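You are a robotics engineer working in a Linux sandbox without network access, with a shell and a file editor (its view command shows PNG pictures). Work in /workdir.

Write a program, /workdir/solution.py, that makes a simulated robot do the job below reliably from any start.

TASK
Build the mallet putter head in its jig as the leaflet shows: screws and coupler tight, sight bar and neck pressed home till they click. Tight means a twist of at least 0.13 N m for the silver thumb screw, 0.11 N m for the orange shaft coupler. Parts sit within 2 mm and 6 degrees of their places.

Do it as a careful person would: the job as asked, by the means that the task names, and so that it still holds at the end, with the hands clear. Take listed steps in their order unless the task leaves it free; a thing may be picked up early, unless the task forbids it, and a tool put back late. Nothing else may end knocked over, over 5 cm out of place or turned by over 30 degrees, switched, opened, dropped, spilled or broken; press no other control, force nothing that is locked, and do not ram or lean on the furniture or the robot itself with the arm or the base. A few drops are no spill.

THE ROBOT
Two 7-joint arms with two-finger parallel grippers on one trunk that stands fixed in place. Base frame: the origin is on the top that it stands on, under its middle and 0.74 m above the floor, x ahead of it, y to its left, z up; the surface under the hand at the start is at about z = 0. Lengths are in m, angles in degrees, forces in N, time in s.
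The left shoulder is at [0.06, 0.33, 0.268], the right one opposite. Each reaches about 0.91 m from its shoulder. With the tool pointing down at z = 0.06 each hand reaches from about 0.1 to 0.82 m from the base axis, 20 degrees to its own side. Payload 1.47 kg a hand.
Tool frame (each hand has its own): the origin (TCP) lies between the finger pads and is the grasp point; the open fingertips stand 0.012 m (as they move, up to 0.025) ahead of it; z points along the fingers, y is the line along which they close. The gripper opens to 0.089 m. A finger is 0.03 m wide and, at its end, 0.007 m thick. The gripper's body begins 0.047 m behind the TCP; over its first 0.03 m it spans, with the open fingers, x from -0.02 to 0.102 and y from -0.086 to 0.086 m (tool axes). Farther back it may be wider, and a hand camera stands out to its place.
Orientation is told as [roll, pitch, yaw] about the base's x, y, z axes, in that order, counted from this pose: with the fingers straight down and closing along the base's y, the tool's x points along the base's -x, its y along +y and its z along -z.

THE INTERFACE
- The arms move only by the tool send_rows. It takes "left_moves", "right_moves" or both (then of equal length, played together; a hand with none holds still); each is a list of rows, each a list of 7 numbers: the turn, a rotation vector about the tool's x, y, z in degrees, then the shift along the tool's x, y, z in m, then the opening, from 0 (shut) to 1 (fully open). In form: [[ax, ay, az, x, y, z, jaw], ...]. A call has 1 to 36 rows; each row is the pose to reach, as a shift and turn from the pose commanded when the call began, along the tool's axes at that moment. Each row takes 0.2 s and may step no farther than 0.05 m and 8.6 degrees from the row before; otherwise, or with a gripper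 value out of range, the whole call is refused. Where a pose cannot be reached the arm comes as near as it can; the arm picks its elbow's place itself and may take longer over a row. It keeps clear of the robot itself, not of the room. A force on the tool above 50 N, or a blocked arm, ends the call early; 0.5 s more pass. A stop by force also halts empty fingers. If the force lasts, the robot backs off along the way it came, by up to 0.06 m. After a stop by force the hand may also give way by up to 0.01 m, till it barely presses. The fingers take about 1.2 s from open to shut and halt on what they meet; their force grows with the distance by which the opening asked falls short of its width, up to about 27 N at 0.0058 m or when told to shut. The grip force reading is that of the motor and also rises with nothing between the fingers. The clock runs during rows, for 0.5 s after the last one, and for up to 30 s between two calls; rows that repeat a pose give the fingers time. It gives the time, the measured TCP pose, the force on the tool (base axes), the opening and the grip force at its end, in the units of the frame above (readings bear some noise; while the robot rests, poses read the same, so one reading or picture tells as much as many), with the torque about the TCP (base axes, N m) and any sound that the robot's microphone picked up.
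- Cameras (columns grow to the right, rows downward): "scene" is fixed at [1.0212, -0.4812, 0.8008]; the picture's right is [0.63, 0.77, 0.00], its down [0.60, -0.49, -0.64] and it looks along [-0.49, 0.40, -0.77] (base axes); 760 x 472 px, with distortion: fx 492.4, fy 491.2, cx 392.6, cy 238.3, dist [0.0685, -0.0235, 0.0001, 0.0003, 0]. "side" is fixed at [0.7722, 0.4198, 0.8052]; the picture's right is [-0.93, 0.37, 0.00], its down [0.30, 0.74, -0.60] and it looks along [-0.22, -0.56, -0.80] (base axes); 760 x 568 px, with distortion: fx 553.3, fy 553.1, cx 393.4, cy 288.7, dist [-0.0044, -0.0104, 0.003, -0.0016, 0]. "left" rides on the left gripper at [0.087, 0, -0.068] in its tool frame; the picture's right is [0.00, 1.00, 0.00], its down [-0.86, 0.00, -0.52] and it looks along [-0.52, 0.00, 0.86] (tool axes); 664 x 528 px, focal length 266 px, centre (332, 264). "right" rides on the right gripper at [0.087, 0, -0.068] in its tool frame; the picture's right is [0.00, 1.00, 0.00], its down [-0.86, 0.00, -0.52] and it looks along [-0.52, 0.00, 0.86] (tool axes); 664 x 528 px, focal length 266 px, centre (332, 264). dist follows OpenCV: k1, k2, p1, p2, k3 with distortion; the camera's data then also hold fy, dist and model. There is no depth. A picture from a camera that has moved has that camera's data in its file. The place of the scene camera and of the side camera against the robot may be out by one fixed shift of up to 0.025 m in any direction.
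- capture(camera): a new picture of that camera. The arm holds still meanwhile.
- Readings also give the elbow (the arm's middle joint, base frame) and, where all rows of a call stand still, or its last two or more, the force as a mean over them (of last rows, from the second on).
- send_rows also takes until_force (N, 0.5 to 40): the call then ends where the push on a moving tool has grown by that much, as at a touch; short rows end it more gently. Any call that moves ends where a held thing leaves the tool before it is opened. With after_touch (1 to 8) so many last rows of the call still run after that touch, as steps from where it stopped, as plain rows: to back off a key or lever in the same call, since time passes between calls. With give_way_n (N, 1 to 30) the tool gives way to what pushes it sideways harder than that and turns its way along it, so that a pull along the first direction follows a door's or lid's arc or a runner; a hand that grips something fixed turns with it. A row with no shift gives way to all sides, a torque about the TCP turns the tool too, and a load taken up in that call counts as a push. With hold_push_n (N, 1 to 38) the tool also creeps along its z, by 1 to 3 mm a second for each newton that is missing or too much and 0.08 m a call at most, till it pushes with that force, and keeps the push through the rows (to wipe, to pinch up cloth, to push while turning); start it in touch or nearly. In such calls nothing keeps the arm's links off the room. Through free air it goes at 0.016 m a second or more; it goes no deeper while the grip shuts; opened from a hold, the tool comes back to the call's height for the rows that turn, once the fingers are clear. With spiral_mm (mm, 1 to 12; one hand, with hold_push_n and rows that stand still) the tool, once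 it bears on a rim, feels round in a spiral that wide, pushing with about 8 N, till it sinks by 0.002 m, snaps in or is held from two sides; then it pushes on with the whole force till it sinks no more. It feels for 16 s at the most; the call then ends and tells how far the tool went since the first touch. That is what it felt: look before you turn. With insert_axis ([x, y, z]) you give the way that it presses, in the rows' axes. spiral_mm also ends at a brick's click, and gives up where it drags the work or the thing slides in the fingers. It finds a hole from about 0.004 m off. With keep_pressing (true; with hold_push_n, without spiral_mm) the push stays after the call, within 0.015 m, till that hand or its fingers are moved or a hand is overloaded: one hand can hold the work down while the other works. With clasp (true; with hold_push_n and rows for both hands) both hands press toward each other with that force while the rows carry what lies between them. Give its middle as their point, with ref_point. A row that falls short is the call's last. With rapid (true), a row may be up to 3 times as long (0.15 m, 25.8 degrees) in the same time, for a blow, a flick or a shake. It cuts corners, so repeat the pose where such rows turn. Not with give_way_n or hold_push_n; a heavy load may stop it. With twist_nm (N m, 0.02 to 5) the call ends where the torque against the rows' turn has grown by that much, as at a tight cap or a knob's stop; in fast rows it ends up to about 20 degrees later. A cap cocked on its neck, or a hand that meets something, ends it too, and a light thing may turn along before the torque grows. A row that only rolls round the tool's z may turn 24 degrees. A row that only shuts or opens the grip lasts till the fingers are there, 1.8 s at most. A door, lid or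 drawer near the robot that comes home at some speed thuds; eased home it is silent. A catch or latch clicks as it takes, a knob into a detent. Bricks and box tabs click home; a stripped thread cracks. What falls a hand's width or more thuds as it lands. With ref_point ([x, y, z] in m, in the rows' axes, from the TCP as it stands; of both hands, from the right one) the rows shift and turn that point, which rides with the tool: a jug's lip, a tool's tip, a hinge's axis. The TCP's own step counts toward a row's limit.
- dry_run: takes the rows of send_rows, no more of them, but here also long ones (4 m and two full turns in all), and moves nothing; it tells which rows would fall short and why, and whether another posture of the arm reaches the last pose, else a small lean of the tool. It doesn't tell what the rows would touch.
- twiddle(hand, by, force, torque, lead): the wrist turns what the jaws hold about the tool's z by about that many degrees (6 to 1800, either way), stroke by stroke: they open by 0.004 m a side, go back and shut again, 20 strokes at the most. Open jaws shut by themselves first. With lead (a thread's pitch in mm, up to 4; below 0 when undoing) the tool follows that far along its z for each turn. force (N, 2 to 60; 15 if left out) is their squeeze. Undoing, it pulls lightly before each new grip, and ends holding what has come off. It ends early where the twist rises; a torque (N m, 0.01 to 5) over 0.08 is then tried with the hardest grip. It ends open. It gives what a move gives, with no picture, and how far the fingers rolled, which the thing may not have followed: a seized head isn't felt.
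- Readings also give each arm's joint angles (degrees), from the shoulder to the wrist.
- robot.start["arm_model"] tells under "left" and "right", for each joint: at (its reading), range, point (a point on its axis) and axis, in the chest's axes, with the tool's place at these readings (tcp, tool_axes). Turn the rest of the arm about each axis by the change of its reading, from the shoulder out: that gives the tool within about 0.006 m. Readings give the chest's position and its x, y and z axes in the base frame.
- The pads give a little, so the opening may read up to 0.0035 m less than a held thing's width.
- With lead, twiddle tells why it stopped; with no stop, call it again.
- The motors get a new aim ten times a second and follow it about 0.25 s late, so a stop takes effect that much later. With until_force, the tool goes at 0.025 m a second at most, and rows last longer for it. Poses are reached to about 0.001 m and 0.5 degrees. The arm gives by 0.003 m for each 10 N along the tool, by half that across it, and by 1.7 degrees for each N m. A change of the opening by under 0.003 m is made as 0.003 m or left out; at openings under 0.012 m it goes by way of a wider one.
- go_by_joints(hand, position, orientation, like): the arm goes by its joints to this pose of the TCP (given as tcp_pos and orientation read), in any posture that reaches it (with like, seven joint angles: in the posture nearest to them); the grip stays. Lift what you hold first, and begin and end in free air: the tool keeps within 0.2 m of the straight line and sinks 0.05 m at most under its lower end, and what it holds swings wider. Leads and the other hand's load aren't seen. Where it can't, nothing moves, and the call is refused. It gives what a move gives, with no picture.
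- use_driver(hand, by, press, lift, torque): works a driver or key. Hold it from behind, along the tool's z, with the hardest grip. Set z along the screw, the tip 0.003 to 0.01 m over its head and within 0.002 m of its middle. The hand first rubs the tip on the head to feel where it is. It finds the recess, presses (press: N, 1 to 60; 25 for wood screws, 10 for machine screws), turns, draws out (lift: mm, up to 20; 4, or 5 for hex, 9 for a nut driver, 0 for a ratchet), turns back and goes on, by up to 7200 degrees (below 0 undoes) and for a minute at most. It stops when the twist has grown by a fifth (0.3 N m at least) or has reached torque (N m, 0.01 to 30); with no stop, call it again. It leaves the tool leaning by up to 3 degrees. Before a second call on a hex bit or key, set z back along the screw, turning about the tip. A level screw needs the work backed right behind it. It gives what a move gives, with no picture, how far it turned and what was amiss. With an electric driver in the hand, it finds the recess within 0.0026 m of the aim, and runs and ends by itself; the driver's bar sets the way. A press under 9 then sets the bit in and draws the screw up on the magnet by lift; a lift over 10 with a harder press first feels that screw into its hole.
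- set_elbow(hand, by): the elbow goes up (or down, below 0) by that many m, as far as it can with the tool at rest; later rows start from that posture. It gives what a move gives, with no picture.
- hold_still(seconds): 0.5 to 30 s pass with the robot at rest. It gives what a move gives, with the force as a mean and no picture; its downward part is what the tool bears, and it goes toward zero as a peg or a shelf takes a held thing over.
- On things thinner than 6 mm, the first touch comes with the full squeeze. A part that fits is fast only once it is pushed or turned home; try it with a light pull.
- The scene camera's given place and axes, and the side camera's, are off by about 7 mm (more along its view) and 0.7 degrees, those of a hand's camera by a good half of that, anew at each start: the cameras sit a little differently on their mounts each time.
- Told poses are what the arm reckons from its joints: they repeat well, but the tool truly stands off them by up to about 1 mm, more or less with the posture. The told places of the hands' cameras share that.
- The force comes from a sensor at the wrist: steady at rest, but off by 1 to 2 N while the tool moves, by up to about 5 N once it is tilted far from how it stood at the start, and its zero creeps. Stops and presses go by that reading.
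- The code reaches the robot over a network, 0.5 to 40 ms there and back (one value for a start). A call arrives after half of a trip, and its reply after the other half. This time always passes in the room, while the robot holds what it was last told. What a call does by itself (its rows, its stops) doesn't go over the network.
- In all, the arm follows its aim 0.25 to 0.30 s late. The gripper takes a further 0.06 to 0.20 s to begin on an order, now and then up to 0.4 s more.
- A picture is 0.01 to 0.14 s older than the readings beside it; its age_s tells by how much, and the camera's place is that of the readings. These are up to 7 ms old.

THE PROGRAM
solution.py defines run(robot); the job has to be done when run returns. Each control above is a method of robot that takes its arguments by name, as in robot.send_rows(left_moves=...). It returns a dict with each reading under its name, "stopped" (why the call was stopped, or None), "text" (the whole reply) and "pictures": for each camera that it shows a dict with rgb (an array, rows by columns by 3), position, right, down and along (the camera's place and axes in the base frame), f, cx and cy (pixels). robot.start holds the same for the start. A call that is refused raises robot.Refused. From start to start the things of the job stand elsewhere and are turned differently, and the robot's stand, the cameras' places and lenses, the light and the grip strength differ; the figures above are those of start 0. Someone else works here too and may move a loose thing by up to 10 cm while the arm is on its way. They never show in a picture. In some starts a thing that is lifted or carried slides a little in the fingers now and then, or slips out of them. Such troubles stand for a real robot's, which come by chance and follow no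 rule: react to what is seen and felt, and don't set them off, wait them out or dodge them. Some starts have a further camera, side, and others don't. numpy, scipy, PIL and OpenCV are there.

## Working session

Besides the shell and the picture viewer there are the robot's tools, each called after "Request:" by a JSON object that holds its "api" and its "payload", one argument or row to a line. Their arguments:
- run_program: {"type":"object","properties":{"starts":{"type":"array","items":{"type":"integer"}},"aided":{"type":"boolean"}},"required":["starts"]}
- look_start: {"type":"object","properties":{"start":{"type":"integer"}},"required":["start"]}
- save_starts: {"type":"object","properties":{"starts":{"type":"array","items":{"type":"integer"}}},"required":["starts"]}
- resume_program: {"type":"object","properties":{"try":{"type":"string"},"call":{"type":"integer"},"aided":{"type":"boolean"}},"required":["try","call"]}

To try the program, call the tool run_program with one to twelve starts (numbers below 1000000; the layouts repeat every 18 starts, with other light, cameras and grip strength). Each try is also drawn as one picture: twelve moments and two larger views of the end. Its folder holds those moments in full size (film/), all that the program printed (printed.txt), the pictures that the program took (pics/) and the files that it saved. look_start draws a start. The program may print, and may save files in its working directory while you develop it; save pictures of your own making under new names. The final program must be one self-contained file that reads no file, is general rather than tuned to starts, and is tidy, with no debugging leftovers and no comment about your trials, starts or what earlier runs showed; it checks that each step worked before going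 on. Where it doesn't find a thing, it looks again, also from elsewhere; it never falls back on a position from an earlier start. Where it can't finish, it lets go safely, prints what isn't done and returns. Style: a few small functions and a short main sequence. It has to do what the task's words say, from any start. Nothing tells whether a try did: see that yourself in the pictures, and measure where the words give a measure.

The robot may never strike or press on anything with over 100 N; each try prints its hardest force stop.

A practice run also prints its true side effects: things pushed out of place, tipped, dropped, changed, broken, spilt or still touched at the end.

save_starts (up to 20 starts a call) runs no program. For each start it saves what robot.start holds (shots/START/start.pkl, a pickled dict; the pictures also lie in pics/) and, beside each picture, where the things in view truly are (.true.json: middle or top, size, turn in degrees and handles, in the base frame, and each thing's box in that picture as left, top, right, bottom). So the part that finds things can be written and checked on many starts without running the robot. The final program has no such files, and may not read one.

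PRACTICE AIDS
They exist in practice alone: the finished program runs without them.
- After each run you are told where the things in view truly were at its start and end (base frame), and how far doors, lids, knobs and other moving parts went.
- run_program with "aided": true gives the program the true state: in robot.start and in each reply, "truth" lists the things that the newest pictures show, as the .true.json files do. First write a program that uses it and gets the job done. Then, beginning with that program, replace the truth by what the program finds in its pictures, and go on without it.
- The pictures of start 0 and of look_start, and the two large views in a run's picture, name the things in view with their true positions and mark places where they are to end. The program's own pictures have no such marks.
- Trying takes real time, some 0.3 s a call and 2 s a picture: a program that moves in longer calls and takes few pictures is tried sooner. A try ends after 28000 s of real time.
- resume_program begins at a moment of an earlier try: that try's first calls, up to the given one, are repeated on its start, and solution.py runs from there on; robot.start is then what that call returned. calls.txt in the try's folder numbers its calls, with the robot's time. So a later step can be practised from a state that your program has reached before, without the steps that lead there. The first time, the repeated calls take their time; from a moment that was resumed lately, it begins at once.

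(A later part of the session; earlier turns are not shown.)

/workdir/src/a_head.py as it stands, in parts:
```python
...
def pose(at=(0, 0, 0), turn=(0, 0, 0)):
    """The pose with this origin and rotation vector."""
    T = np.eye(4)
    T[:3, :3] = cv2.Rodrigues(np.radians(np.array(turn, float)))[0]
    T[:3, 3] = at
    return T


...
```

```bash
cd /workdir; grep -n -A75 'fetched thumb screw' runs/012_start0/log.txt | cut -c1-330 | head -110
```

```text
293:[286] CHECKPOINT fetched thumb screw t 381.0 real 780 cpu 66
294-  287 t=385.0 send_rows r  p=[ 484.2 -159.4   90.3] o=[   0.4    0.  -150.3] F=[ 0.   0.5 -0.1] M=[-0.07, 0.01, -0.01] w=19.2/27.3 j=[ 19   9   3 130  -1  40  -6] 
295-  289 t=386.6 send_rows r  p=[444.3 -90.   94.1] o=[   0.    -0.2 -150.2] F=[0.2 0.4 0.3] M=[-0.06, 0.03, 0.0] w=19.2/27.4 j=[ 24   8   7 130  -1  41   3] 
296-  291 t=388.1 send_rows r  p=[516.9 -95.1  98.7] o=[   0.    -0.1 -150. ] F=[0.2 0.4 0.1] M=[-0.07, 0.02, -0.01] w=19.2/26.7 j=[ 22  18   5 116  -2  45  -1] 
297-[292] refine in line_up share 0.65 n=1468 moved [-0.2 -0.1 -0.1] [ 0.1 -0.   0. ] [529.9 -59.9  -0.2] tilt 0.1 yaw -0.0
298-[292] in_fingers thumb screw 1.15 slid [-0.5  0.1  0.3] [ 0.2  0.6 -0. ]
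299-  293 t=389.8 send_rows r  p=[516.2 -94.6  81.4] o=[   0.    -0.1 -150. ] F=[0.4 0.6 0.2] M=[-0.09, 0.07, 0.0] w=19.2/26.6 j=[ 22  19   5 117  -2  43   0] 
300-[293] tool [516.4 -95.   68.8] short 0
301-  294 t=391.1 send_rows r {'until_force': 4} p=[516.6 -95.1  73.6] o=[   0.1    0.  -150.1] F=[0.8 0.9 0.4] M=[-0.09, 0.01, -0.01] w=19.2/27.1 j=[ 19  20   7 117  -4  41   0] stopped in row 2 (right hand): the force on the tool changed by as much as was asked; the commanded pose now lies on the row's line, as far along as th
302-  295 t=393.2 send_rows r {'hold_push_n': 3} p=[516.7 -95.   73.6] o=[   0.1   -0.1 -150. ] F=[-0.6  0.2  2.7] M=[-0.1, 0.01, -0.02] w=19.2/26.9 j=[ 19  20   7 117  -4  42   0] 
303-  296 t=413.1 twiddle r {'by': 360, 'force': 15, 'lead': 0.8} p=[517.  -95.2  73.3] o=[-0.2  0.1 29.8] F=[-0.1  0.5  0.1] M=[-0.07, 0.0, 0.01] w=28.7/0.0 j=[ 60  24 -34 117  19  44 163] fingers rolled: 360.0 strokes: 3 
304-  297 t=418.5 send_rows r  p=[515.9 -95.9  66.3] o=[   0.1   -0.2 -149.7] F=[ 0.   0.5 -0.2] M=[-0.07, 0.0, 0.0] w=28.7/0.1 j=[ 29  21  -2 118   1  41  -3] 
305-  298 t=460.1 twiddle r {'by': 720, 'force': 15, 'lead': 0.8} p=[516.5 -95.8  65.3] o=[ 1.   0.2 29.5] F=[0.1 0.4 0.2] M=[-0.06, 0.02, 0.0] w=28.4/0.1 j=[ 58  25 -32 117  21  43 162] fingers rolled: 720.0 strokes: 5 
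306-  299 t=465.4 send_rows r  p=[515.5 -94.7  65.7] o=[   0.4   -0.1 -150. ] F=[0.  0.5 0.2] M=[-0.08, 0.0, 0.0] w=28.4/0.0 j=[ 28  21  -1 118   0  40  -2] 
307-  300 t=507.1 twiddle r {'by': 720, 'force': 15, 'lead': 0.8} p=[516.8 -95.9  65.2] o=[ 0.2  0.6 29.6] F=[0.  0.5 0.1] M=[-0.07, 0.01, 0.0] w=28.7/0.0 j=[ 58  25 -33 116  20  43 163] fingers rolled: 720.0 strokes: 5 
308-  301 t=512.5 send_rows r  p=[515.8 -95.   66.5] o=[   0.2    0.3 -149.8] F=[0.  0.4 0.1] M=[-0.06, 0.0, 0.0] w=28.4/0.0 j=[ 28  21  -1 118   0  40  -3] 
309-  302 t=548.3 twiddle r {'by': 720, 'force': 15, 'lead': 0.8} p=[516.2 -95.7  65.2] o=[  -0.1    0.3 -169.2] F=[-0.1  0.5  0.2] M=[-0.08, -0.01, 0.0] w=28.7/0.2 j=[ 34  21  -7 118   4  40  13] fingers rolled: 291.0 strokes: 5 stopped: it turns too hard, or the strokes slip, at about 0.17 N m STOPPED=it turns too hard, or the
310-  303 t=549.6 send_rows r  p=[516.9 -95.   66.4] o=[   0.2    0.  -150.1] F=[-0.1  0.4  0.3] M=[-0.05, 0.0, 0.0] w=28.7/0.0 j=[ 31  21  -4 117   2  40  -3] 
311-  304 t=551.2 send_rows r  p=[517.  -94.9  66.5] o=[   0.3    0.  -150.2] F=[0.5 0.  0.3] M=[-0.09, -0.02, -0.01] w=19.2/26.8 j=[ 31  21  -4 117   2  40  -3] 
312-  305 t=559.9 send_rows r {'twist_nm': 0.20800000000000002} p=[516.4 -94.8  66.1] o=[  0.2  -0.1 150. ] F=[-0.2  0.5  0.3] M=[-0.09, 0.03, 0.09] w=19.2/26.6 j=[ 40  22 -13 117   7  41  52] 
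313-[305] wrench 0.090
314-  306 t=561.3 send_rows r  p=[516.4 -94.8  66. ] o=[  0.2  -0.1 150. ] F=[0.  0.6 0.3] M=[-0.09, 0.0, 0.01] w=29.6/0.0 j=[ 40  22 -13 117   7  41  52] 
315-  307 t=563.6 send_rows r  p=[516.4 -95.   66.7] o=[   0.3    0.1 -150.4] F=[0.  0.6 0. ] M=[-0.1, 0.0, -0.01] w=29.6/0.0 j=[ 30  21  -2 118   1  40  -3] 
316-  308 t=565.2 send_rows r  p=[516.4 -94.8  66.8] o=[   0.3    0.2 -150.4] F=[-0.3  1.5  0.3] M=[-0.07, 0.0, 0.0] w=19.2/27.0 j=[ 30  21  -2 118   1  40  -3] 
317-  309 t=574.5 send_rows r {'twist_nm': 0.20800000000000002} p=[516.7 -94.9  66.3] o=[  0.2   0.2 150. ] F=[0.1 0.1 0.4] M=[-0.07, 0.01, 0.06] w=19.2/26.5 j=[ 41  22 -14 117   7  41  52] 
318-[309] wrench 0.070
319-  310 t=575.9 send_rows r  p=[516.7 -95.   66.1] o=[  0.2   0.2 150. ] F=[0.  0.4 0.3] M=[-0.06, 0.01, -0.01] w=29.6/0.0 j=[ 41  22 -14 117   7  41  52] 
320-  311 t=578.2 send_rows r  p=[516.8 -94.6  66.4] o=[   0.2    0.  -150.2] F=[0.  0.6 0.2] M=[-0.09, 0.01, 0.0] w=29.6/0.1 j=[ 30  21  -3 117   1  40  -3] 
321-  312 t=579.6 send_rows r  p=[516.7 -94.5  66.3] o=[   0.2    0.  -150.2] F=[-0.3  1.   0.3] M=[-0.05, -0.01, 0.01] w=19.2/27.2 j=[ 30  21  -3 117   1  40  -3] 
322-  313 t=588.5 send_rows r {'twist_nm': 0.20800000000000002} p=[516.7 -95.1  66. ] o=[  0.    0.1 150. ] F=[-0.2  0.2  0.4] M=[-0.1, 0.0, 0.08] w=19.2/26.9 j=[ 39  21 -12 118   7  40  52] 
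323-[313] wrench 0.080
324-  314 t=589.9 send_rows r  p=[516.7 -95.2  67.1] o=[  0.    0.1 150. ] F=[-0.1  0.6  0.1] M=[-0.09, -0.01, -0.01] w=29.6/0.2 j=[ 39  21 -12 117   7  41  52] 
325-  315 t=592.2 send_rows r  p=[516.2 -94.8  66.4] o=[   0.     0.  -150.1] F=[0.  0.5 0.2] M=[-0.08, 0.01, 0.0] w=29.6/0.0 j=[ 29  21  -2 118   1  40  -3] 
326-  316 t=649.3 twiddle r {'by': 720, 'force': 15, 'lead': 0.8} p=[516.7 -95.7  64.3] o=[ 0.7  0.3 30. ] F=[-0.1  0.7  0.2] M=[-0.1, -0.02, 0.0] w=28.7/0.1 j=[ 58  25 -33 117  21  43 162] fingers rolled: 720.0 strokes: 7 
327-  317 t=654.6 send_rows r  p=[515.7 -95.2  66. ] o=[   0.2    0.2 -150. ] F=[0.1 0.6 0.4] M=[-0.09, 0.01, 0.0] w=28.4/0.0 j=[ 28  21  -1 118   0  40  -2] 
328-  318 t=696.2 twiddle r {'by': 720, 'force': 15, 'lead': 0.8} p=[516.2 -94.9  66.1] o=[  0.    0.3 170.1] F=[0.  0.8 0.1] M=[-0.13, 0.01, 0.01] w=28.4/0.0 j=[ 40  21 -14 118   7  40  31] fingers rolled: 220.0 strokes: 6 stopped: it turns too hard, or the strokes slip, at about 0.17 N m STOPPED=it turns too hard, or the strok
329-  319 t=697.9 send_rows r  p=[516.5 -94.9  66.4] o=[  -0.1   -0.2 -149.8] F=[-0.1  0.7  0.3] M=[-0.1, -0.01, 0.01] w=28.4/0.2 j=[ 33  21  -6 117   3  41  -5] 
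330-  320 t=699.5 send_rows r  p=[516.7 -95.1  66.3] o=[  -0.1   -0.2 -149.9] F=[0.3 0.3 0.3] M=[-0.14, -0.02, 0.01] w=19.2/27.3 j=[ 33  21  -6 117   3  41  -5] 
331-  321 t=708.0 send_rows r {'twist_nm': 0.20800000000000002} p=[516.5 -95.   65.9] o=[ -0.1   0.  150.4] F=[0.2 0.5 0.2] M=[-0.09, 0.0, 0.11] w=19.2/26.9 j=[ 42  22 -15 117   9  41  50] 
332-[321] wrench 0.100
333-  322 t=709.4 send_rows r  p=[516.4 -95.   66.4] o=[ -0.1  -0.1 149.9] F=[0.  0.7 0.2] M=[-0.1, 0.0, 0.0] w=29.6/0.1 j=[ 42  22 -15 117   9  41  50] 
334-  323 t=711.7 send_rows r  p=[516.5 -95.3  66.1] o=[   0.1    0.  -150. ] F=[0.  0.7 0.3] M=[-0.11, 0.01, 0.01] w=29.6/0.0 j=[ 32  21  -5 118   2  40  -4] 
335-  324 t=713.3 send_rows r  p=[516.3 -95.1  66.1] o=[   0.1    0.  -150. ] F=[-0.5  1.5  0.6] M=[-0.08, 0.0, 0.01] w=19.2/26.6 j=[ 32  21  -5 118   2  40  -4] 
336-  325 t=722.4 send_rows r {'twist_nm': 0.20800000000000002} p=[516.4 -94.8  66. ] o=[  0.2   0.  150.2] F=[-0.2  0.3  0.4] M=[-0.09, 0.0, 0.12] w=19.2/27.0 j=[ 43  22 -16 117   9  41  50] 
337-[325] wrench 0.110
338-  326 t=723.6 send_rows r  p=[516.4 -94.8  65.9] o=[  0.2   0.  149.7] F=[-0.2  0.7  0.2] M=[-0.11, -0.02, 0.01] w=29.6/0.1 j=[ 43  22 -16 117   9  41  51] 
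339-  327 t=726.0 send_rows r  p=[516.3 -94.9  66.4] o=[   0.4    0.  -150.1] F=[0.1 0.6 0.1] M=[-0.08, 0.03, 0.01] w=29.6/0.2 j=[ 33  21  -5 118   2  40  -4] 
340-  328 t=727.5 send_rows r  p=[516.3 -94.7  66.4] o=[   0.4    0.  -150.1] F=[-0.3  1.4  0.4] M=[-0.07, 0.03, 0.01] w=19.2/26.7 j=[ 33  21  -5 118   2  40  -4] 
341-  329 t=736.7 send_rows r {'twist_nm': 0.20800000000000002} p=[517.  -95.   66.1] o=[  0.2   0.2 150.3] F=[0.2 0.5 0.3] M=[-0.08, 0.02, 0.11] w=19.2/26.8 j=[ 44  22 -17 117   9  41  50] 
342-[329] wrench 0.100
343-  330 t=738.0 send_rows r  p=[516.9 -95.2  66.9] o=[  0.2   0.2 149.7] F=[0.1 0.7 0.1] M=[-0.1, 0.02, 0.0] w=29.6/0.1 j=[ 44  22 -17 117   9  41  50] 
344-  331 t=740.4 send_rows r  p=[516.1 -95.2  66.3] o=[   0.2    0.  -149.9] F=[0.  0.7 0.2] M=[-0.1, 0.02, -0.01] w=29.6/0.0 j=[ 33  21  -6 118   3  40  -5] 
345-  332 t=781.6 twiddle r {'by': 720, 'force': 15, 'lead': 0.8} p=[516.4 -94.8  65.8] o=[ -0.1   0.2 144.4] F=[0.1 0.6 0.3] M=[-0.1, 0.03, 0.01] w=28.4/0.2 j=[ 43  22 -17 118   9  40  56] fingers rolled: 245.0 strokes: 6 stopped: it turns too hard, or the strokes slip, at about 0.17 N m STOPPED=it turns too hard, or the stroke
346-  333 t=784.1 send_rows r  p=[516.1 -95.4  66.5] o=[   0.1    0.  -149.9] F=[-0.1  0.7  0.3] M=[-0.11, 0.0, 0.0] w=28.4/0.0 j=[ 32  21  -5 118   2  40  -4] 
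347-  334 t=785.7 send_rows r  p=[516.3 -95.3  66.7] o=[   0.2    0.  -149.9] F=[0.5 0.5 0.6] M=[-0.12, 0.01, 0.0] w=19.2/27.2 j=[ 32  21  -5 118   2  40  -4] 
348-  335 t=794.6 send_rows r {'twist_nm': 0.20800000000000002} p=[516.3 -94.8  66.1] o=[ -0.1  -0.2 150.4] F=[1.1 3.8 0.1] M=[-0.05, 0.04, 0.11] w=19.2/27.2 j=[ 41  21 -14 117   8  41  50] 
349-[335] wrench 0.110
350-  336 t=796.0 send_rows r  p=[516.5 -95.2  66.1] o=[  0.4  -0.2 150.4] F=[0.2 0.9 0.3] M=[-0.12, 0.04, 0.0] w=29.6/0.0 j=[ 41  22 -14 117   8  41  51] 
351-  337 t=798.3 send_rows r  p=[516.5 -94.9  66. ] o=[   0.3   -0.1 -150. ] F=[0.1 0.8 0.5] M=[-0.11, 0.03, 0.01] w=29.6/0.0 j=[ 33  21  -6 117   2  40  -4] 
352-  338 t=799.9 send_rows r  p=[516.4 -94.8  65.9] o=[   0.2   -0.1 -150. ] F=[-0.4  1.7  0.6] M=[-0.07, 0.04, 0.02] w=19.2/26.4 j=[ 33  21  -6 117   3  40  -4] 
353-  339 t=809.2 send_rows r {'twist_nm': 0.20800000000000002} p=[516.5 -95.1  65.7] o=[ -0.1   0.4 150.2] F=[0.5 0.5 0.3] M=[-0.13, 0.02, 0.1] w=19.2/27.0 j=[ 41  21 -15 118   8  40  51] 
354-[339] wrench 0.090
355-  340 t=810.6 send_rows r  p=[516.6 -95.1  66.8] o=[ -0.1   0.4 150.2] F=[0.  0.9 0.3] M=[-0.13, 0.01, 0.0] w=29.6/0.1 j=[ 41  21 -15 118   8  40  51] 
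356-  341 t=812.9 send_rows r  p=[516.1 -94.7  66.1] o=[   0.    -0.1 -150.1] F=[0.  0.7 0.3] M=[-0.11, 0.01, 0.0] w=29.6/0.1 j=[ 31  21  -4 117   2  40  -4] 
357-  342 t=814.5 send_rows r  p=[516.1 -94.6  66.1] o=[   0.    -0.1 -150.1] F=[0.2 1.2 0.3] M=[-0.14, 0.03, 0.01] w=19.2/27.2 j=[ 31  21  -4 117   2  40  -4] 
358-  343 t=823.2 send_rows r {'twist_nm': 0.20800000000000002} p=[516.4 -94.9  66. ] o=[  0.1  -0.1 150.2] F=[0.5 1.3 0.2] M=[-0.11, 0.0, 0.1] w=19.2/27.1 j=[ 42  22 -15 117   9  41  50] 
359-[343] wrench 0.100
360-  344 t=824.6 send_rows r  p=[516.4 -94.9  65.9] o=[  0.1  -0.1 149.7] F=[0.2 0.9 0.3] M=[-0.14, 0.04, 0.0] w=29.6/0.1 j=[ 42  22 -15 117   9  41  51] 
361-  345 t=826.9 send_rows r  p=[516.6 -95.6  66.4] o=[   0.3    0.  -150.2] F=[-0.1  0.7  0.3] M=[-0.1, 0.0, 0.01] w=29.6/0.0 j=[ 32  21  -5 118   2  40  -4] 
362-  346 t=875.7 twiddle r {'by': 720, 'force': 15, 'lead': 0.8} p=[515.2 -96.   65.5] o=[   0.    -0.3 -113.5] F=[0.1 0.8 0.4] M=[-0.11, 0.03, 0.01] w=28.4/0.1 j=[ 27  21   0 118   0  40 -39] fingers rolled: 234.0 strokes: 7 stopped: it turns too hard, or the strokes slip, at about 0.19 N m STOPPED=it turns too hard, or the st
363-  347 t=877.5 send_rows r  p=[516.7 -95.   66.7] o=[  -0.1   -0.2 -150.1] F=[0.1 0.7 0.3] M=[-0.1, 0.03, 0.01] w=28.4/0.2 j=[ 33  21  -6 117   3  41  -5] 
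364-  348 t=879.0 send_rows r  p=[516.7 -95.1  66.8] o=[  -0.1   -0.2 -150.1] F=[0.3 0.2 0.6] M=[-0.09, 0.02, -0.01] w=19.2/27.0 j=[ 33  21  -6 117   3  41  -5] 
365-  349 t=887.6 send_rows r {'twist_nm': 0.20800000000000002} p=[516.4 -94.8  66. ] o=[  0.    0.1 150.1] F=[0.  0.8 0.5] M=[-0.12, 0.01, 0.12] w=19.2/27.3 j=[ 42  22 -15 118   8  41  51] 
366-[349] wrench 0.110
367-  350 t=888.7 send_rows r  p=[516.4 -94.8  66. ] o=[  0.    0.1 149.6] F=[-0.1  0.7  0.4] M=[-0.1, 0.0, 0.01] w=29.6/0.1 j=[ 42  22 -15 118   8  41  51] 
368-  351 t=891.1 send_rows r  p=[516.8 -94.5  66.3] o=[   0.1    0.1 -150.2] F=[0.  0.7 0.4] M=[-0.11, 0.02, 0.01] w=29.6/0.0 j=[ 31  21  -4 117   2  40  -4] 
--
413:[387] CHECKPOINT fetched thumb screw t 1076.3 real 2363 cpu 68
414-  388 t=1078.9 send_rows r  p=[ 484.1 -159.2   91.7] o=[  -0.3    0.2 -150.1] F=[ 0.   0.5 -1.9] M=[-0.14, 0.02, 0.02] w=18.0/26.8 j=[ 25   9  -3 130   1  40  -9] 
415-  390 t=1080.5 send_rows r  p=[444.3 -90.6  94.3] o=[   0.1   -0.3 -149.9] F=[-0.2  0.5 -2.3] M=[-0.22, 0.0, 0.01] w=18.0/26.8 j=[ 31   8   0 130   0  41   2] 
416-  392 t=1082.1 send_rows r  p=[516.6 -95.9  98.1] o=[   0.3    0.2 -149.9] F=[ 0.   1.2 -3. ] M=[-0.2, -0.04, 0.0] w=17.7/26.8 j=[ 28  17   0 117   0  44  -2] 
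417-[393] refine in line_up share 0.44 n=1493 moved [ 0.1 -0.3  0.1] [ 0.   0.  -0.1] [530.  -60.2  -0.1] tilt 0.0 yaw -0.1
418-[393] in_fingers thumb screw 0.76 slid [-2.8 -0.2  6.1] [ -0.1 -13.9  -0. ]
419-  394 t=1083.8 send_rows r  p=[511.7 -96.7 107.2] o=[   0.    13.9 -150.1] F=[0.1 0.8 0.9] M=[-0.13, 0.05, -0.03] w=0.0/21.2 j=[ 27   9   0 131   1  24  -4] stopped in row 5 (right hand): the held thing left the tool; the commanded pose is now the measured one 
420-[394] FAILED Failed('the thumb screw slipped out of the fingers')
421-  395 t=1085.3 send_rows r  p=[ 501.8 -102.   150.5] o=[   0.    13.9 -150.1] F=[0.  0.7 0.5] M=[-0.12, 0.03, -0.04] w=0.0/22.1 j=[ 27   2   0 132   1  31  -3] 
422-  396 t=1089.5 send_rows r  p=[ 499.3 -430.8  300.5] o=[ 0.1 -0.1 90.1] F=[0.2 1.1 0.8] M=[-0.16, 0.05, 0.0] w=0.0/21.7 j=[  2  -5 -14 111  -1  74  78] 
423-[396] CHECKPOINT recovered t 1089.5 real 2394 cpu 69
424-  397 t=1093.7 send_rows r  p=[621.9  82.9 127.9] o=[-0.1  0.2 89.8] F=[0.2 1.  0.5] M=[-0.14, 0.04, 0.0] w=0.0/21.8 j=[ 34  55   4  50  -3  74 128] 
425-  399 t=1096.0 send_rows r  p=[470.5  24.  131. ] o=[-0.1  0.1 89.8] F=[-0.1  0.9  0.9] M=[-0.14, 0.01, 0.0] w=0.0/21.4 j=[ 36  19   5 108  -2  52 132] 
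426-  401 t=1097.6 send_rows r  p=[620.  -36.8 129. ] o=[ 0.3 -0.2 90.1] F=[0.2 1.1 0.8] M=[-0.16, 0.04, 0.01] w=0.0/21.9 j=[ 26  37   1  81   0  62 117] 
427-  403 t=1099.2 send_rows r  p=[470.  -96.9 129.7] o=[-0.4  0.  90.1] F=[0.  1.2 0.8] M=[-0.17, 0.02, 0.01] w=0.0/22.2 j=[ 27   7   2 125   0  46 120] 
428-  405 t=1100.8 send_rows r  p=[ 620.2 -156.5  130.1] o=[ 0.   0.  90.1] F=[0.1 1.  0.7] M=[-0.14, 0.04, 0.0] w=0.0/21.9 j=[ 19  27  -2  96   1  56 106] 
429-  407 t=1102.4 send_rows r  p=[ 469.6 -216.8  130.3] o=[-0.2  0.  90.1] F=[0.2 1.  0.7] M=[-0.13, 0.04, 0.0] w=0.0/21.9 j=[ 18   0  -3 135   0  45 105] 
430-  409 t=1104.0 send_rows r  p=[ 620.9 -276.7  129.4] o=[-0.1  0.  90.2] F=[0.  1.  0.8] M=[-0.15, 0.01, 0.01] w=0.0/21.7 j=[ 11  23  -6 102   3  53  93] 
431-[410] find thumb screw 1.51 [518.4 -95.7  35.7] tilt 2.9 yaw -91.7
432-[410] grip thumb screw right 0.0 w19.4+8 tilt0 at[ 0.   0.  43.1] final=True -> None
433-  411 t=1127.5 send_rows r  p=[ 447.4 -137.8  105.4] o=[  0.   0. 178.] F=[0.3 1.  0.6] M=[-0.14, 0.06, 0.01] w=0.0/21.8 j=[ 16   3   9 134   0  41  29] 
434-  413 t=1128.8 send_rows r  p=[449.7 -48.8 102.8] o=[  0.    0.  178.5] F=[0.3 1.1 0.6] M=[-0.15, 0.07, 0.0] w=0.0/21.7 j=[ 22  12  13 124  -4  43  40] 
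435-  415 t=1130.0 send_rows r  p=[520.  -96.6 104.1] o=[  0.   -0.1 178.4] F=[0.  1.1 0.5] M=[-0.16, 0.01, 0.0] w=0.0/22.0 j=[ 17  17  10 116  -4  46  31] 
436-[416] locate thumb screw 1.20 [512.7 -96.3  35.8] tilt 16.0 yaw -100.2 moved [-2.7 -0.1 -0.4]
437-[416] grip thumb screw right 1.1 w19.4+8 tilt0 at[ 0.   0.  43.1] final=True -> None
438-  417 t=1133.3 send_rows r  p=[530.7 -93.8 101.5] o=[   0.7  -15.9 -176.2] F=[0.1 1.6 0.6] M=[-0.22, 0.01, 0.08] w=28.1/0.0 j=[15 30 11 95  0 69 22] 
439-  418 t=1135.0 send_rows r {'until_force': 5} p=[524.1 -94.5  76.9] o=[   0.7  -16.  -176.2] F=[0.  1.4 0.6] M=[-0.18, -0.01, 0.08] w=28.1/0.1 j=[15 31 11 98  0 65 22] 
440-  419 t=1136.4 send_rows r  p=[524.2 -94.3  77.8] o=[   0.7  -16.  -176.1] F=[-0.2  1.2  0.6] M=[-0.17, 0.01, 0.12] w=19.2/27.0 j=[15 31 11 97  0 65 22] 
441-  420 t=1137.7 send_rows r  p=[524.3 -94.7  96.3] o=[   0.9  -15.9 -176.2] F=[ 0.1  1.8 -3.9] M=[-0.37, -0.04, 0.08] w=18.9/27.4 j=[15 30 11 97  0 68 22] 
442-[420] CHECKPOINT picked thumb screw t 1137.7 real 2475 cpu 91
443:[420] CHECKPOINT fetched thumb screw t 1137.7 real 2475 cpu 91
444-  421 t=1140.5 send_rows r  p=[ 484.8 -159.6   91.4] o=[  -0.3   -0.2 -149.9] F=[ 0.2  1.1 -3.6] M=[-0.28, -0.02, 0.0] w=18.9/26.8 j=[  8   9  13 129  -3  41  -6] 
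445-  423 t=1142.1 send_rows r  p=[444.4 -90.4  95.3] o=[  -0.1    0.  -150. ] F=[ 0.1  1.7 -3.3] M=[-0.28, -0.05, 0.01] w=18.9/26.7 j=[ 14   8  17 130  -3  40   4] 
```

```bash
cd /workdir; cat > dev/lg.sh <<'EOF'
#!/bin/bash
# lg.sh run from to : compact log between call numbers
awk -v a=$2 -v b=$3 '{n=$1; gsub(/[\[\]]/,"",n); if(n+0>=a && n+0<=b) print}' /workdir/runs/$1/log.txt | sed -E 's/send_rows //; s/ j=\[[^]]*\]//; s/; the commanded pose.*//; s/STOPPED=.*//; s/ +/ /g; s/\(right hand\)|\(left hand\)//; s/.force.: 15, .lead.: 0.8//; s/the force on the tool changed by as much as was asked/FORCE/; s/0+2\}/}/' | cut -c1-${4:-230}
EOF
chmod +x dev/lg.sh; for s in 9 3 12; do echo == $s; grep -E 'wrench|twiddle|fetched (thumb|coup)|FAILED' runs/012_start$s/log.txt | head -90 | sed -E 's/.*wrench (.*)/w\1/; s/.*twiddle.*p=\[ *[-0-9.]+ +[-0-9.]+ +([0-9.]+) *\].*rolled: ([0-9.]+) strokes: ([0-9]+)(.*about ([0-9.]+) N m)?.*/T z\1 r\2 s\3 \5;/; s/CHECKPOINT (.*) t .*/\1\n/' | tr '\n' ' ' | fold -w 220; echo; done
```

```text
== 9
[215] FAILED Failed('the fingers missed the gold weight') [314] fetched thumb screw  T z73.5 r360.0 s4 ; T z66. r720.0 s6 ; T z66.2 r720.0 s6 ; T z66.2 r275.0 s5 0.25; w-0.040 w-0.100 w-0.020 T z65.6 r217.0 s7 0.22; w-0.
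000 w0.070 w0.120 T z79.7 r172.0 s6 0.20; w-0.050 w-0.090 w0.110 T z65. r192.0 s7 0.23; w-0.050 w-0.040 w-0.060 T z64.8 r192.0 s7 0.24; w-0.080 w-0.040 w-0.070 T z65.1 r170.0 s7 0.22; w0.010 w-0.060 w-0.020 T z64.8 r192.
0 s7 0.22; w-0.060 w-0.040 w0.120 [427] FAILED Failed('the thumb screw did not get tight') T z75.7 r192.0 s7 0.22; w-0.110 w-0.060 w-0.080 T z64.4 r192.0 s7 0.24; w-0.070 w-0.000 w0.180 [507] fetched thumb screw  T z72.3
 r360.0 s3 ; T z64.6 r720.0 s5 ; T z64. r720.0 s5 ; T z65.6 r279.0 s5 0.22; w-0.070 w-0.050 w-0.070 T z64.3 r720.0 s7 ; T z64.3 r207.0 s6 0.22; w-0.050 w0.150 [676] fetched coupler  T z124.9 r360.0 s4 ; T z116.2 r720.0 s
6 ; T z119.1 r29.0 s3 0.36; w-0.060 w-0.070 w-0.090 T z119. r49.0 s3 0.37; w-0.100 w-0.070 w-0.090 T z119. r36.0 s3 0.36; w-0.080 w-0.080 w-0.070 T z118.7 r36.0 s3 0.35; w-0.080 w-0.080 w-0.090 T z119.3 r49.0 s3 0.36; w-
0.080 w-0.090 w-0.080 T z119. r36.0 s3 0.37; w-0.090 w-0.070 w-0.070 T z119.2 r36.0 s3 0.35; w-0.060 w-0.080 w-0.100 T z119.5 r36.0 s3 0.36; w-0.080 w-0.100 w-0.100 [801] FAILED Failed('the coupler did not get tight') 
== 3
[305] fetched thumb screw  T z72.8 r360.0 s3 ; T z63.2 r720.0 s5 ; T z64.4 r720.0 s5 ; T z63.9 r269.0 s5 0.23; w-0.090 w-0.090 w-0.010 T z64.2 r720.0 s7 ; T z64.2 r212.0 s7 0.24; w-0.060 w-0.070 w-0.070 T z64.2 r212.0 s7
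 0.22; w-0.010 w-0.040 w0.110 T z63.6 r190.0 s7 0.25; w-0.050 w0.190 [407] fetched thumb screw  T z73.5 r360.0 s4 ; T z65.7 r720.0 s6 ; T z65.3 r720.0 s6 ; T z65.9 r278.0 s5 0.22; w-0.030 w-0.080 w-0.070 T z65.2 r202.0 s
7 0.23; w-0.120 w-0.090 w-0.110 T z65.2 r202.0 s7 0.23; w-0.020 w-0.100 w-0.120 T z64.2 r720.0 s8 ; T z63.9 r720.0 s8 ; T z65.3 r180.0 s7 0.21; w-0.070 w-0.100 w-0.140 T z65.2 r202.0 s7 0.23; w-0.070 w-0.100 w-0.080 [496
] FAILED Failed('the thumb screw did not get tight') T z74.7 r205.0 s5 0.18; w-0.110 w-0.120 w-0.130 T z65.3 r282.0 s7 0.23; w-0.050 w0.150 [667] fetched coupler  [672] FAILED Failed('the right hand did not get where it 
was to go') [675] fetched coupler  T z125.2 r360.0 s4 ; T z115.6 r720.0 s6 ; T z119.5 r29.0 s3 0.35; w-0.070 w-0.070 w-0.100 T z119.2 r48.0 s3 0.37; w-0.090 w-0.090 w-0.090 T z118.9 r49.0 s3 0.37; w-0.060 w-0.130 w-0.080
 T z119.6 r36.0 s3 0.37; w-0.100 w-0.080 w-0.100 T z119.4 r36.0 s3 0.37; w-0.140 w-0.070 w-0.120 T z119.4 r36.0 s3 0.37; w-0.080 w-0.080 w-0.100 T z119.8 r49.0 s3 0.36; w-0.100 w-0.080 w-0.080 T z119.3 r36.0 s3 0.37; w-0
.090 w-0.100 
== 12
[323] FAILED Failed('the fingers missed the thumb screw') [379] fetched thumb screw  T z73.4 r360.0 s3 ; T z65. r720.0 s5 ; T z65. r720.0 s5 ; T z64.8 r264.0 s5 0.19; w0.080 w0.070 w0.090 T z64.9 r200.0 s6 0.18; w0.080 w
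0.100 w0.110 T z64.7 r214.0 s7 0.17; w0.100 w0.110 w0.130 T z65.6 r189.0 s5 0.19; w0.150 [489] fetched thumb screw  T z73.9 r360.0 s4 ; T z64.4 r720.0 s6 ; T z65.2 r720.0 s6 ; T z66.1 r287.0 s5 0.18; w0.060 w0.079 w0.070
 T z64.8 r211.0 s7 0.18; w0.060 w0.090 w0.089 T z63.5 r720.0 s8 ; T z64.2 r205.0 s7 0.17; w0.110 w0.100 w0.090 T z64.1 r190.0 s6 0.18; w0.070 w0.120 w0.100 T z63.9 r213.0 s7 0.18; w0.140 w0.110 w0.110 T z65.3 r207.0 s7 0
.19; w0.100 w0.070 w0.080 [590] FAILED Failed('the thumb screw did not get tight') T z75.3 r143.0 s5 0.18; w0.110 w0.130 w0.120 T z65.9 r284.0 s7 0.18; w0.090 w0.140 w0.130 T z65.5 r291.0 s7 0.21; w0.120 w0.130 w0.140 T 
z65.8 r284.0 s7 0.22; w0.020 w0.100 w0.080 T z66. r270.0 s6 0.17; w0.140 w0.120 w0.140 T z65.4 r402.0 s7 0.19; w0.140 w0.130 w0.150 [822] fetched coupler  T z124. r360.0 s4 ; T z116.6 r720.0 s6 ; T z117.7 r24.0 s3 0.33; 
w-0.089 w-0.049 w-0.069 T z118.5 r397.0 s8 ; T z118.7 r398.0 s8 ; T z116.6 r560.0 s11 0.36; w-0.048 w-0.050 w-0.049 T z118.5 r53.0 s3 0.39; w-0.028 w-0.038 w-0.029 
```

```bash
cd /workdir; dev/lg.sh 012_start9 324 341; echo; dev/lg.sh 012_start9 683 700 420; echo;  dev/lg.sh 012_start12 829 866
```

```text
 324 t=478.7 twiddle r {'by': 360, } p=[466.7 -94.3 73.5] o=[ 0.3 0.4 -149.7] F=[0.1 0.4 0.4] M=[-0.04, 0.01, -0.01] w=28.6/0.0 fingers rolled: 360.0 strokes: 4 
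 325 t=479.6 r p=[466.1 -94.6 67.6] o=[ 0.3 -0.1 -150.2] F=[0.4 0.4 0.6] M=[-0.05, 0.06, -0.01] w=28.6/0.1 
 326 t=529.5 twiddle r {'by': 720, } p=[466.3 -94.7 66. ] o=[ 1.1 -0.3 -149.7] F=[0.2 0.3 0.1] M=[-0.03, 0.03, -0.01] w=28.6/0.0 fingers rolled: 720.0 strokes: 6 
 327 t=530.4 r p=[467. -94.2 67.1] o=[ -0.1 0.3 -150.3] F=[0.2 0. 0.2] M=[0.01, 0.02, -0.01] w=28.6/0.1 
 328 t=581.1 twiddle r {'by': 720, } p=[465.4 -95. 66.2] o=[ -0.5 -0.3 -150.9] F=[0.1 0.1 0.5] M=[0.0, 0.02, 0.0] w=28.9/0.0 fingers rolled: 720.0 strokes: 6 
 329 t=582.1 r p=[466.3 -94.6 67.5] o=[ 0. 0.2 -149.9] F=[0.3 0.2 0.4] M=[-0.02, 0.05, -0.02] w=28.9/0.1 
 330 t=616.8 twiddle r {'by': 720, } p=[465.5 -93.9 66.2] o=[ 0.2 0. -138.4] F=[0.2 0. 0.7] M=[0.01, 0.03, -0.01] w=28.6/0.0 fingers rolled: 275.0 strokes: 5 stopped: it turns too hard, or the strokes slip, at about 0.25 N m 
 331 t=618.0 r p=[466.9 -94.1 67.5] o=[ 0.1 0. -149.9] F=[0. 0.1 0.2] M=[-0.01, 0.0, -0.01] w=28.6/0.0 
 332 t=619.4 r p=[466.9 -94.1 67.5] o=[ 0.1 0. -149.9] F=[0.1 0.2 0.3] M=[-0.02, 0.0, -0.02] w=19.0/27.7 
 333 t=623.2 r {'twist_nm': 0.208} p=[467. -94.6 66.3] o=[ -0.2 -0.1 -172.6] F=[ 1. -0.8 0.5] M=[-0.03, -0.03, -0.05] w=19.0/27.7 stopped in row 11 : the torque grew by the amount asked
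[333] wrench -0.040
 334 t=624.4 r p=[466.1 -94. 66.6] o=[ -0.2 -0.1 -172.6] F=[0.2 0.3 0.3] M=[-0.03, 0.03, -0.01] w=29.6/0.0 
 335 t=625.7 r p=[467.2 -94.1 67.4] o=[ -0.1 -0.1 -149.8] F=[0.3 0.2 0.5] M=[-0.02, 0.04, -0.01] w=29.6/0.0 
 336 t=627.3 r p=[467.1 -94.1 67.3] o=[ -0.1 -0.1 -149.8] F=[0.3 0.4 0.5] M=[-0.03, 0.06, 0.0] w=19.0/28.1 
 337 t=635.0 r {'twist_nm': 0.208} p=[467.9 -94.8 66.2] o=[ 0. 0. 161.3] F=[ 1.8 -0.4 0.4] M=[-0.02, 0.0, -0.11] w=19.0/28.2 stopped in row 22 : the torque grew by the amount asked
[337] wrench -0.100
 338 t=636.4 r p=[466.2 -94.2 66.3] o=[ 0. 0. 161.3] F=[0.3 0.2 0.3] M=[-0.02, 0.04, 0.0] w=29.6/0.0 
 339 t=638.6 r p=[467.1 -94.6 67.5] o=[ 0.1 0.1 -149.7] F=[0.3 0.1 0.4] M=[-0.02, 0.05, -0.01] w=29.6/0.1 
 340 t=640.1 r p=[467.1 -94.5 67.3] o=[ 0.1 0.2 -149.7] F=[0.3 0.6 0.3] M=[-0.04, 0.02, -0.02] w=19.0/28.0 
 341 t=645.0 r {'twist_nm': 0.208} p=[467.4 -94.5 66.2] o=[ -0.2 -0.2 176.9] F=[0.2 0.3 0.5] M=[-0.04, 0.09, -0.03] w=19.0/28.0 stopped in row 14 : the torque grew by the amount asked
[341] wrench -0.020

 683 t=1862.8 r p=[523.4 -16.3 136.4] o=[ -0.1 -0.3 -148.8] F=[-0.5 0.1 1.2] M=[-0.01, -0.1, -0.03] w=17.7/27.7 
[683] tool [523.6 -16.3 121.9] short 0
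 684 t=1864.1 r {'until_force': 4} p=[523.7 -16.4 127.1] o=[ 0. -0.1 -148.8] F=[-0.3 0.4 1.4] M=[-0.06, -0.08, -0.02] w=17.7/27.7 stopped in row 2 : FORCE
 685 t=1866.3 r {'hold_push_n': 3} p=[523.8 -16.3 127.1] o=[ 0. -0.1 -148.8] F=[-0.8 0. 3.6] M=[-0.08, -0.06, -0.02] w=17.7/27.7 
 686 t=1894.2 twiddle r {'by': 360, } p=[522.9 -16. 124.9] o=[ -0.3 -0.5 -149.3] F=[-0.3 0.4 1.3] M=[-0.05, -0.05, -0.03] w=27.9/0.0 fingers rolled: 360.0 strokes: 4 
 687 t=1895.1 r p=[524. -16.8 119.5] o=[ -0.2 0. -148.8] F=[-0.4 0. 1.2] M=[0.0, -0.07, -0.02] w=27.9/0.0 
 688 t=1945.8 twiddle r {'by': 720, } p=[523.6 -15.4 116.2] o=[ 0.2 -0.5 -149.1] F=[-0.3 0.3 0.8] M=[-0.02, -0.07, -0.02] w=27.9/0.1 fingers rolled: 720.0 strokes: 6 
 689 t=1946.8 r p=[523.1 -16.8 119.4] o=[ 0.2 0. -148.6] F=[-0.4 0.6 0.8] M=[-0.07, -0.06, -0.01] w=27.9/0.0 
 690 t=1967.0 twiddle r {'by': 720, } p=[523.2 -16.9 119.1] o=[ 0.2 -0.1 -175.9] F=[-0.4 0.1 0.9] M=[0.0, -0.07, -0.02] w=27.9/0.1 fingers rolled: 29.0 strokes: 3 stopped: it turns too hard, or the strokes slip, at about 0.36 N m 
 691 t=1968.5 r p=[523.9 -16.7 119. ] o=[ -0.3 0.1 -148.7] F=[-0.1 0. 1. ] M=[0.0, -0.01, -0.02] w=27.9/0.1 
 692 t=1970.1 r p=[523.8 -16.6 120. ] o=[ -0.3 0.1 -148.7] F=[-0.4 -0.1 1.5] M=[-0.05, -0.07, -0.01] w=18.7/27.4 
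 693 t=1973.3 r {'twist_nm': 0.176} p=[524. -16.3 119.8] o=[ -0.1 0.1 -173.9] F=[-0.9 0.5 1.2] M=[-0.02, -0.1, -0.08] w=17.7/28.1 stopped in row 12 : the torque grew by the amount asked
[693] wrench -0.060
 694 t=1974.7 r p=[524. -16.3 119.8] o=[ -0.1 0.1 -173.9] F=[-0.5 0.1 1.2] M=[-0.01, -0.09, -0.02] w=28.9/0.0 
 695 t=1976.3 r p=[523.7 -16.4 119.9] o=[ 0. 0.2 -148.5] F=[-0.2 0.1 1. ] M=[0.01, -0.04, -0.02] w=28.9/0.0 
 696 t=1977.7 r p=[523.7 -16.3 119.9] o=[ 0. 0.2 -148.5] F=[-0.2 0.3 1. ] M=[0.05, -0.03, -0.02] w=18.7/28.0 
 697 t=1981.5 r {'twist_nm': 0.176} p=[523.9 -16. 120. ] o=[ 0. 0.1 -174.2] F=[-0.9 1.3 1.1] M=[-0.04, -0.04, -0.09] w=17.7/28.6 stopped in row 13 : the torque grew by the amount asked
[697] wrench -0.070
 698 t=1982.8 r p=[524.4 -16.9 119.7] o=[ 0. 0.1 -174.2] F=[-0.1 0. 0.8] M=[0.01, -0.01, -0.01] w=28.9/0.0 
 699 t=1984.4 r p=[523.8 -16.2 119.6] o=[ 0. 0.2 -148.8] F=[-0.2 0. 1. ] M=[0.01, -0.04, -0.01] w=28.9/0.1 
 700 t=1986.0 r p=[523.7 -16.1 119.6] o=[ 0. 0.2 -148.8] F=[-0.4 0.6 1. ] M=[0.0, -0.06, -0.02] w=18.7/27.7 

 829 t=2690.3 r p=[577. 83.3 135.3] o=[ 0.2 -2.1 -149.5] F=[ 0.1 -0.7 -0.8] M=[0.1, 0.03, 0.03] w=17.7/27.5 
[829] tool [577.1 83.8 120.8] short 0
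 830 t=2691.7 r {'until_force': 4} p=[576.9 84.1 125.6] o=[ 0.2 -2. -149.5] F=[-0.2 -0.8 -0.3] M=[0.15, 0.02, 0.03] w=17.7/27.5 stopped in row 2 : FORCE
 831 t=2693.9 r {'hold_push_n': 3} p=[577. 84.2 125.6] o=[ 0.2 -2.1 -149.5] F=[-1.6 -1.8 2.8] M=[0.1, 0.07, 0.04] w=17.7/27.9 
 832 t=2721.7 twiddle r {'by': 360, } p=[573.9 84.7 124. ] o=[ 0.6 -2.2 -149.6] F=[ 0. -0.8 -0.9] M=[0.12, 0.02, 0.02] w=28.1/0.1 fingers rolled: 360.0 strokes: 4 
 833 t=2722.6 r p=[576.7 84.2 118.3] o=[ 0.4 -1.8 -149.6] F=[ 0.2 -0.8 -0.8] M=[0.12, 0.04, 0.03] w=28.1/0.0 
 834 t=2772.8 twiddle r {'by': 720, } p=[574.1 84. 116.6] o=[ 0.5 -2.4 -149.6] F=[ 0. -0.9 -0.8] M=[0.14, 0.02, 0.03] w=28.1/0.2 fingers rolled: 720.0 strokes: 6 
 835 t=2773.7 r p=[577. 83.9 117.9] o=[ 0.4 -2. -149.6] F=[-0.2 -0.6 -0.9] M=[0.09, -0.01, 0.02] w=28.1/0.2 
 836 t=2792.8 twiddle r {'by': 720, } p=[577.6 83.3 117.7] o=[ 0.7 -1.5 -171.4] F=[ 0. -0.8 -0.8] M=[0.12, 0.01, 0.02] w=28.1/0.0 fingers rolled: 24.0 strokes: 3 stopped: it turns too hard, or the strokes slip, at about 0.33 N m 
 837 t=2794.2 r p=[577.4 83.2 118.6] o=[ -0.1 -1.9 -149.4] F=[-0.1 -0.9 -0.8] M=[0.13, 0.0, 0.02] w=28.1/0.1 
 838 t=2795.7 r p=[577. 83.8 118.5] o=[ -0.1 -1.9 -149.4] F=[-0.9 0.6 -0.6] M=[0.13, 0.03, 0.02] w=18.7/27.5 
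 839 t=2798.7 r {'twist_nm': 0.176} p=[577.4 83. 118.2] o=[ 0.5 -1.9 -171.2] F=[ 0. -1.1 -0.6] M=[0.14, 0.08, -0.07] w=17.7/27.9 stopped in row 10 : the torque grew by the amount asked
[839] wrench -0.089
 840 t=2800.1 r p=[577.4 83. 118.2] o=[ 0.5 -1.9 -171.1] F=[ 0.1 -0.7 -0.8] M=[0.12, 0.02, 0.02] w=28.9/0.2 
 841 t=2801.5 r p=[576.8 83.4 118.2] o=[ 0.3 -2. -149.2] F=[-0.1 -0.7 -0.9] M=[0.11, 0.01, 0.03] w=28.9/0.0 
 842 t=2803.0 r p=[576.7 83.6 118.3] o=[ 0.3 -2. -149.2] F=[-0.4 -0.3 -0.5] M=[0.13, 0.03, 0.03] w=18.7/28.3 
 843 t=2806.0 r {'twist_nm': 0.176} p=[577.1 83.1 118.1] o=[ 0.8 -1.8 -171.2] F=[ 0.2 -0.3 -0.8] M=[0.16, 0.0, -0.02] w=17.7/28.1 stopped in row 11 : the torque grew by the amount asked
[843] wrench -0.049
 844 t=2807.4 r p=[577.2 83.1 118. ] o=[ 0.8 -1.8 -171.2] F=[ 0.1 -0.7 -0.9] M=[0.1, 0.03, 0.02] w=28.9/0.1 
 845 t=2808.8 r p=[576.7 83.6 118.1] o=[ 0.5 -2. -149.3] F=[ 0.1 -0.7 -0.9] M=[0.11, 0.04, 0.02] w=28.9/0.1 
 846 t=2810.1 r p=[576.6 83.7 118. ] o=[ 0.4 -2. -149.3] F=[ 0. -0.4 -0.8] M=[0.13, 0.04, 0.02] w=18.7/28.4 
 847 t=2813.2 r {'twist_nm': 0.176} p=[577.1 83.3 117.9] o=[ 1. -1.9 -171.1] F=[ 0.6 -0.5 -0.9] M=[0.17, 0.01, -0.05] w=17.7/27.8 stopped in row 10 : the torque grew by the amount asked
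[847] wrench -0.069
 848 t=2814.3 r p=[577.1 83.3 117.8] o=[ 1. -1.9 -171.1] F=[ 0.1 -0.8 -0.8] M=[0.12, 0.02, 0.02] w=28.9/0.0 
 849 t=2815.7 r p=[577.1 83.4 118.2] o=[ 0.3 -2.3 -149.5] F=[ 0.1 -0.8 -1. ] M=[0.13, 0.02, 0.01] w=28.9/0.1 
 850 t=2876.3 twiddle r {'by': 720, } p=[574.8 83.1 118.5] o=[ -0.7 -1.2 -125.1] F=[ 0. -0.7 -1. ] M=[0.1, 0.0, 0.02] w=28.9/0.0 fingers rolled: 397.0 strokes: 8 
 851 t=2877.8 r p=[577. 83.9 117.8] o=[ -0.1 -2.3 -149.9] F=[ 0. -0.7 -0.6] M=[0.1, 0.01, 0.02] w=28.9/0.1 
 852 t=2938.1 twiddle r {'by': 720, } p=[573.9 81.4 118.7] o=[ -0.7 -1.8 -125.7] F=[ 0.1 -0.9 -0.7] M=[0.14, 0.03, 0.02] w=29.1/0.0 fingers rolled: 398.0 strokes: 8 
 853 t=2939.5 r p=[576.8 83.7 117.9] o=[ 0.2 -2. -149.7] F=[-0.1 -0.6 -0.9] M=[0.1, 0.0, 0.02] w=29.1/0.1 
 854 t=3017.8 twiddle r {'by': 720, } p=[573.8 83. 116.6] o=[ -1.3 0.9 -49.1] F=[ 0. -0.9 -1. ] M=[0.14, 0.01, 0.02] w=29.1/0.1 fingers rolled: 560.0 strokes: 11 stopped: it turns too hard, or the strokes slip, at about 0.36 N m 
 855 t=3021.2 r p=[577.3 83.7 118.4] o=[ 0.2 -2.1 -149.5] F=[-0.2 -0.9 -1.2] M=[0.13, -0.01, 0.03] w=29.1/0.1 
 856 t=3022.8 r p=[577. 84. 118.2] o=[ 0.1 -2.1 -149.5] F=[-0.9 0.2 -0.8] M=[0.17, 0.05, 0.02] w=18.7/27.4 
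 857 t=3026.4 r {'twist_nm': 0.176} p=[576.9 83.7 118.2] o=[ 0.9 -1.7 -179.3] F=[ 0.2 -0.6 -1. ] M=[0.2, 0.0, -0.02] w=17.7/27.5 stopped in row 14 : the torque grew by the amount asked
[857] wrench -0.048
 858 t=3027.7 r p=[576.9 83.7 118.1] o=[ 0.9 -1.7 -179.3] F=[-0.1 -0.9 -1. ] M=[0.13, 0.01, 0.02] w=28.9/0.0 
 859 t=3029.3 r p=[577.1 83.4 118. ] o=[ 0.4 -2. -149.5] F=[ 0.2 -0.9 -0.7] M=[0.13, 0.04, 0.02] w=28.9/0.1 
 860 t=3030.9 r p=[576.7 84. 118.1] o=[ 0.3 -2. -149.5] F=[-1.3 0.9 -0.3] M=[0.22, 0.04, 0.04] w=18.7/27.8 
 861 t=3035.1 r {'twist_nm': 0.176} p=[577.2 83. 118. ] o=[ 1.1 -1.4 -179.9] F=[ 0. -0.8 -0.9] M=[0.18, -0.02, -0.03] w=17.7/27.6 stopped in row 14 : the torque grew by the amount asked
[861] wrench -0.050
 862 t=3036.4 r p=[577.2 83. 117.9] o=[ 1.1 -1.5 -179.9] F=[-0.1 -0.9 -0.9] M=[0.14, 0.0, 0.02] w=28.9/0.1 
 863 t=3038.0 r p=[577. 84.2 117.8] o=[ 0.5 -2. -149.6] F=[-0.1 -0.8 -0.8] M=[0.12, 0.0, 0.03] w=28.9/0.1 
 864 t=3039.7 r p=[576.7 84.2 118. ] o=[ 0.4 -2. -149.6] F=[-0.2 -0.5 -0.9] M=[0.17, 0.02, 0.03] w=18.7/27.8 
 865 t=3043.4 r {'twist_nm': 0.176} p=[577.5 83.1 117.7] o=[ 1.1 -1.5 179.5] F=[ 0.2 -0.7 -0.9] M=[0.19, -0.03, -0.02] w=17.7/27.7 stopped in row 14 : the torque grew by the amount asked
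[865] wrench -0.049
 866 t=3044.8 r p=[577.5 83. 117.7] o=[ 1.1 -1.5 179.5] F=[ 0. -0.8 -0.9] M=[0.12, 0.01, 0.03] w=28.9/0.0 
```

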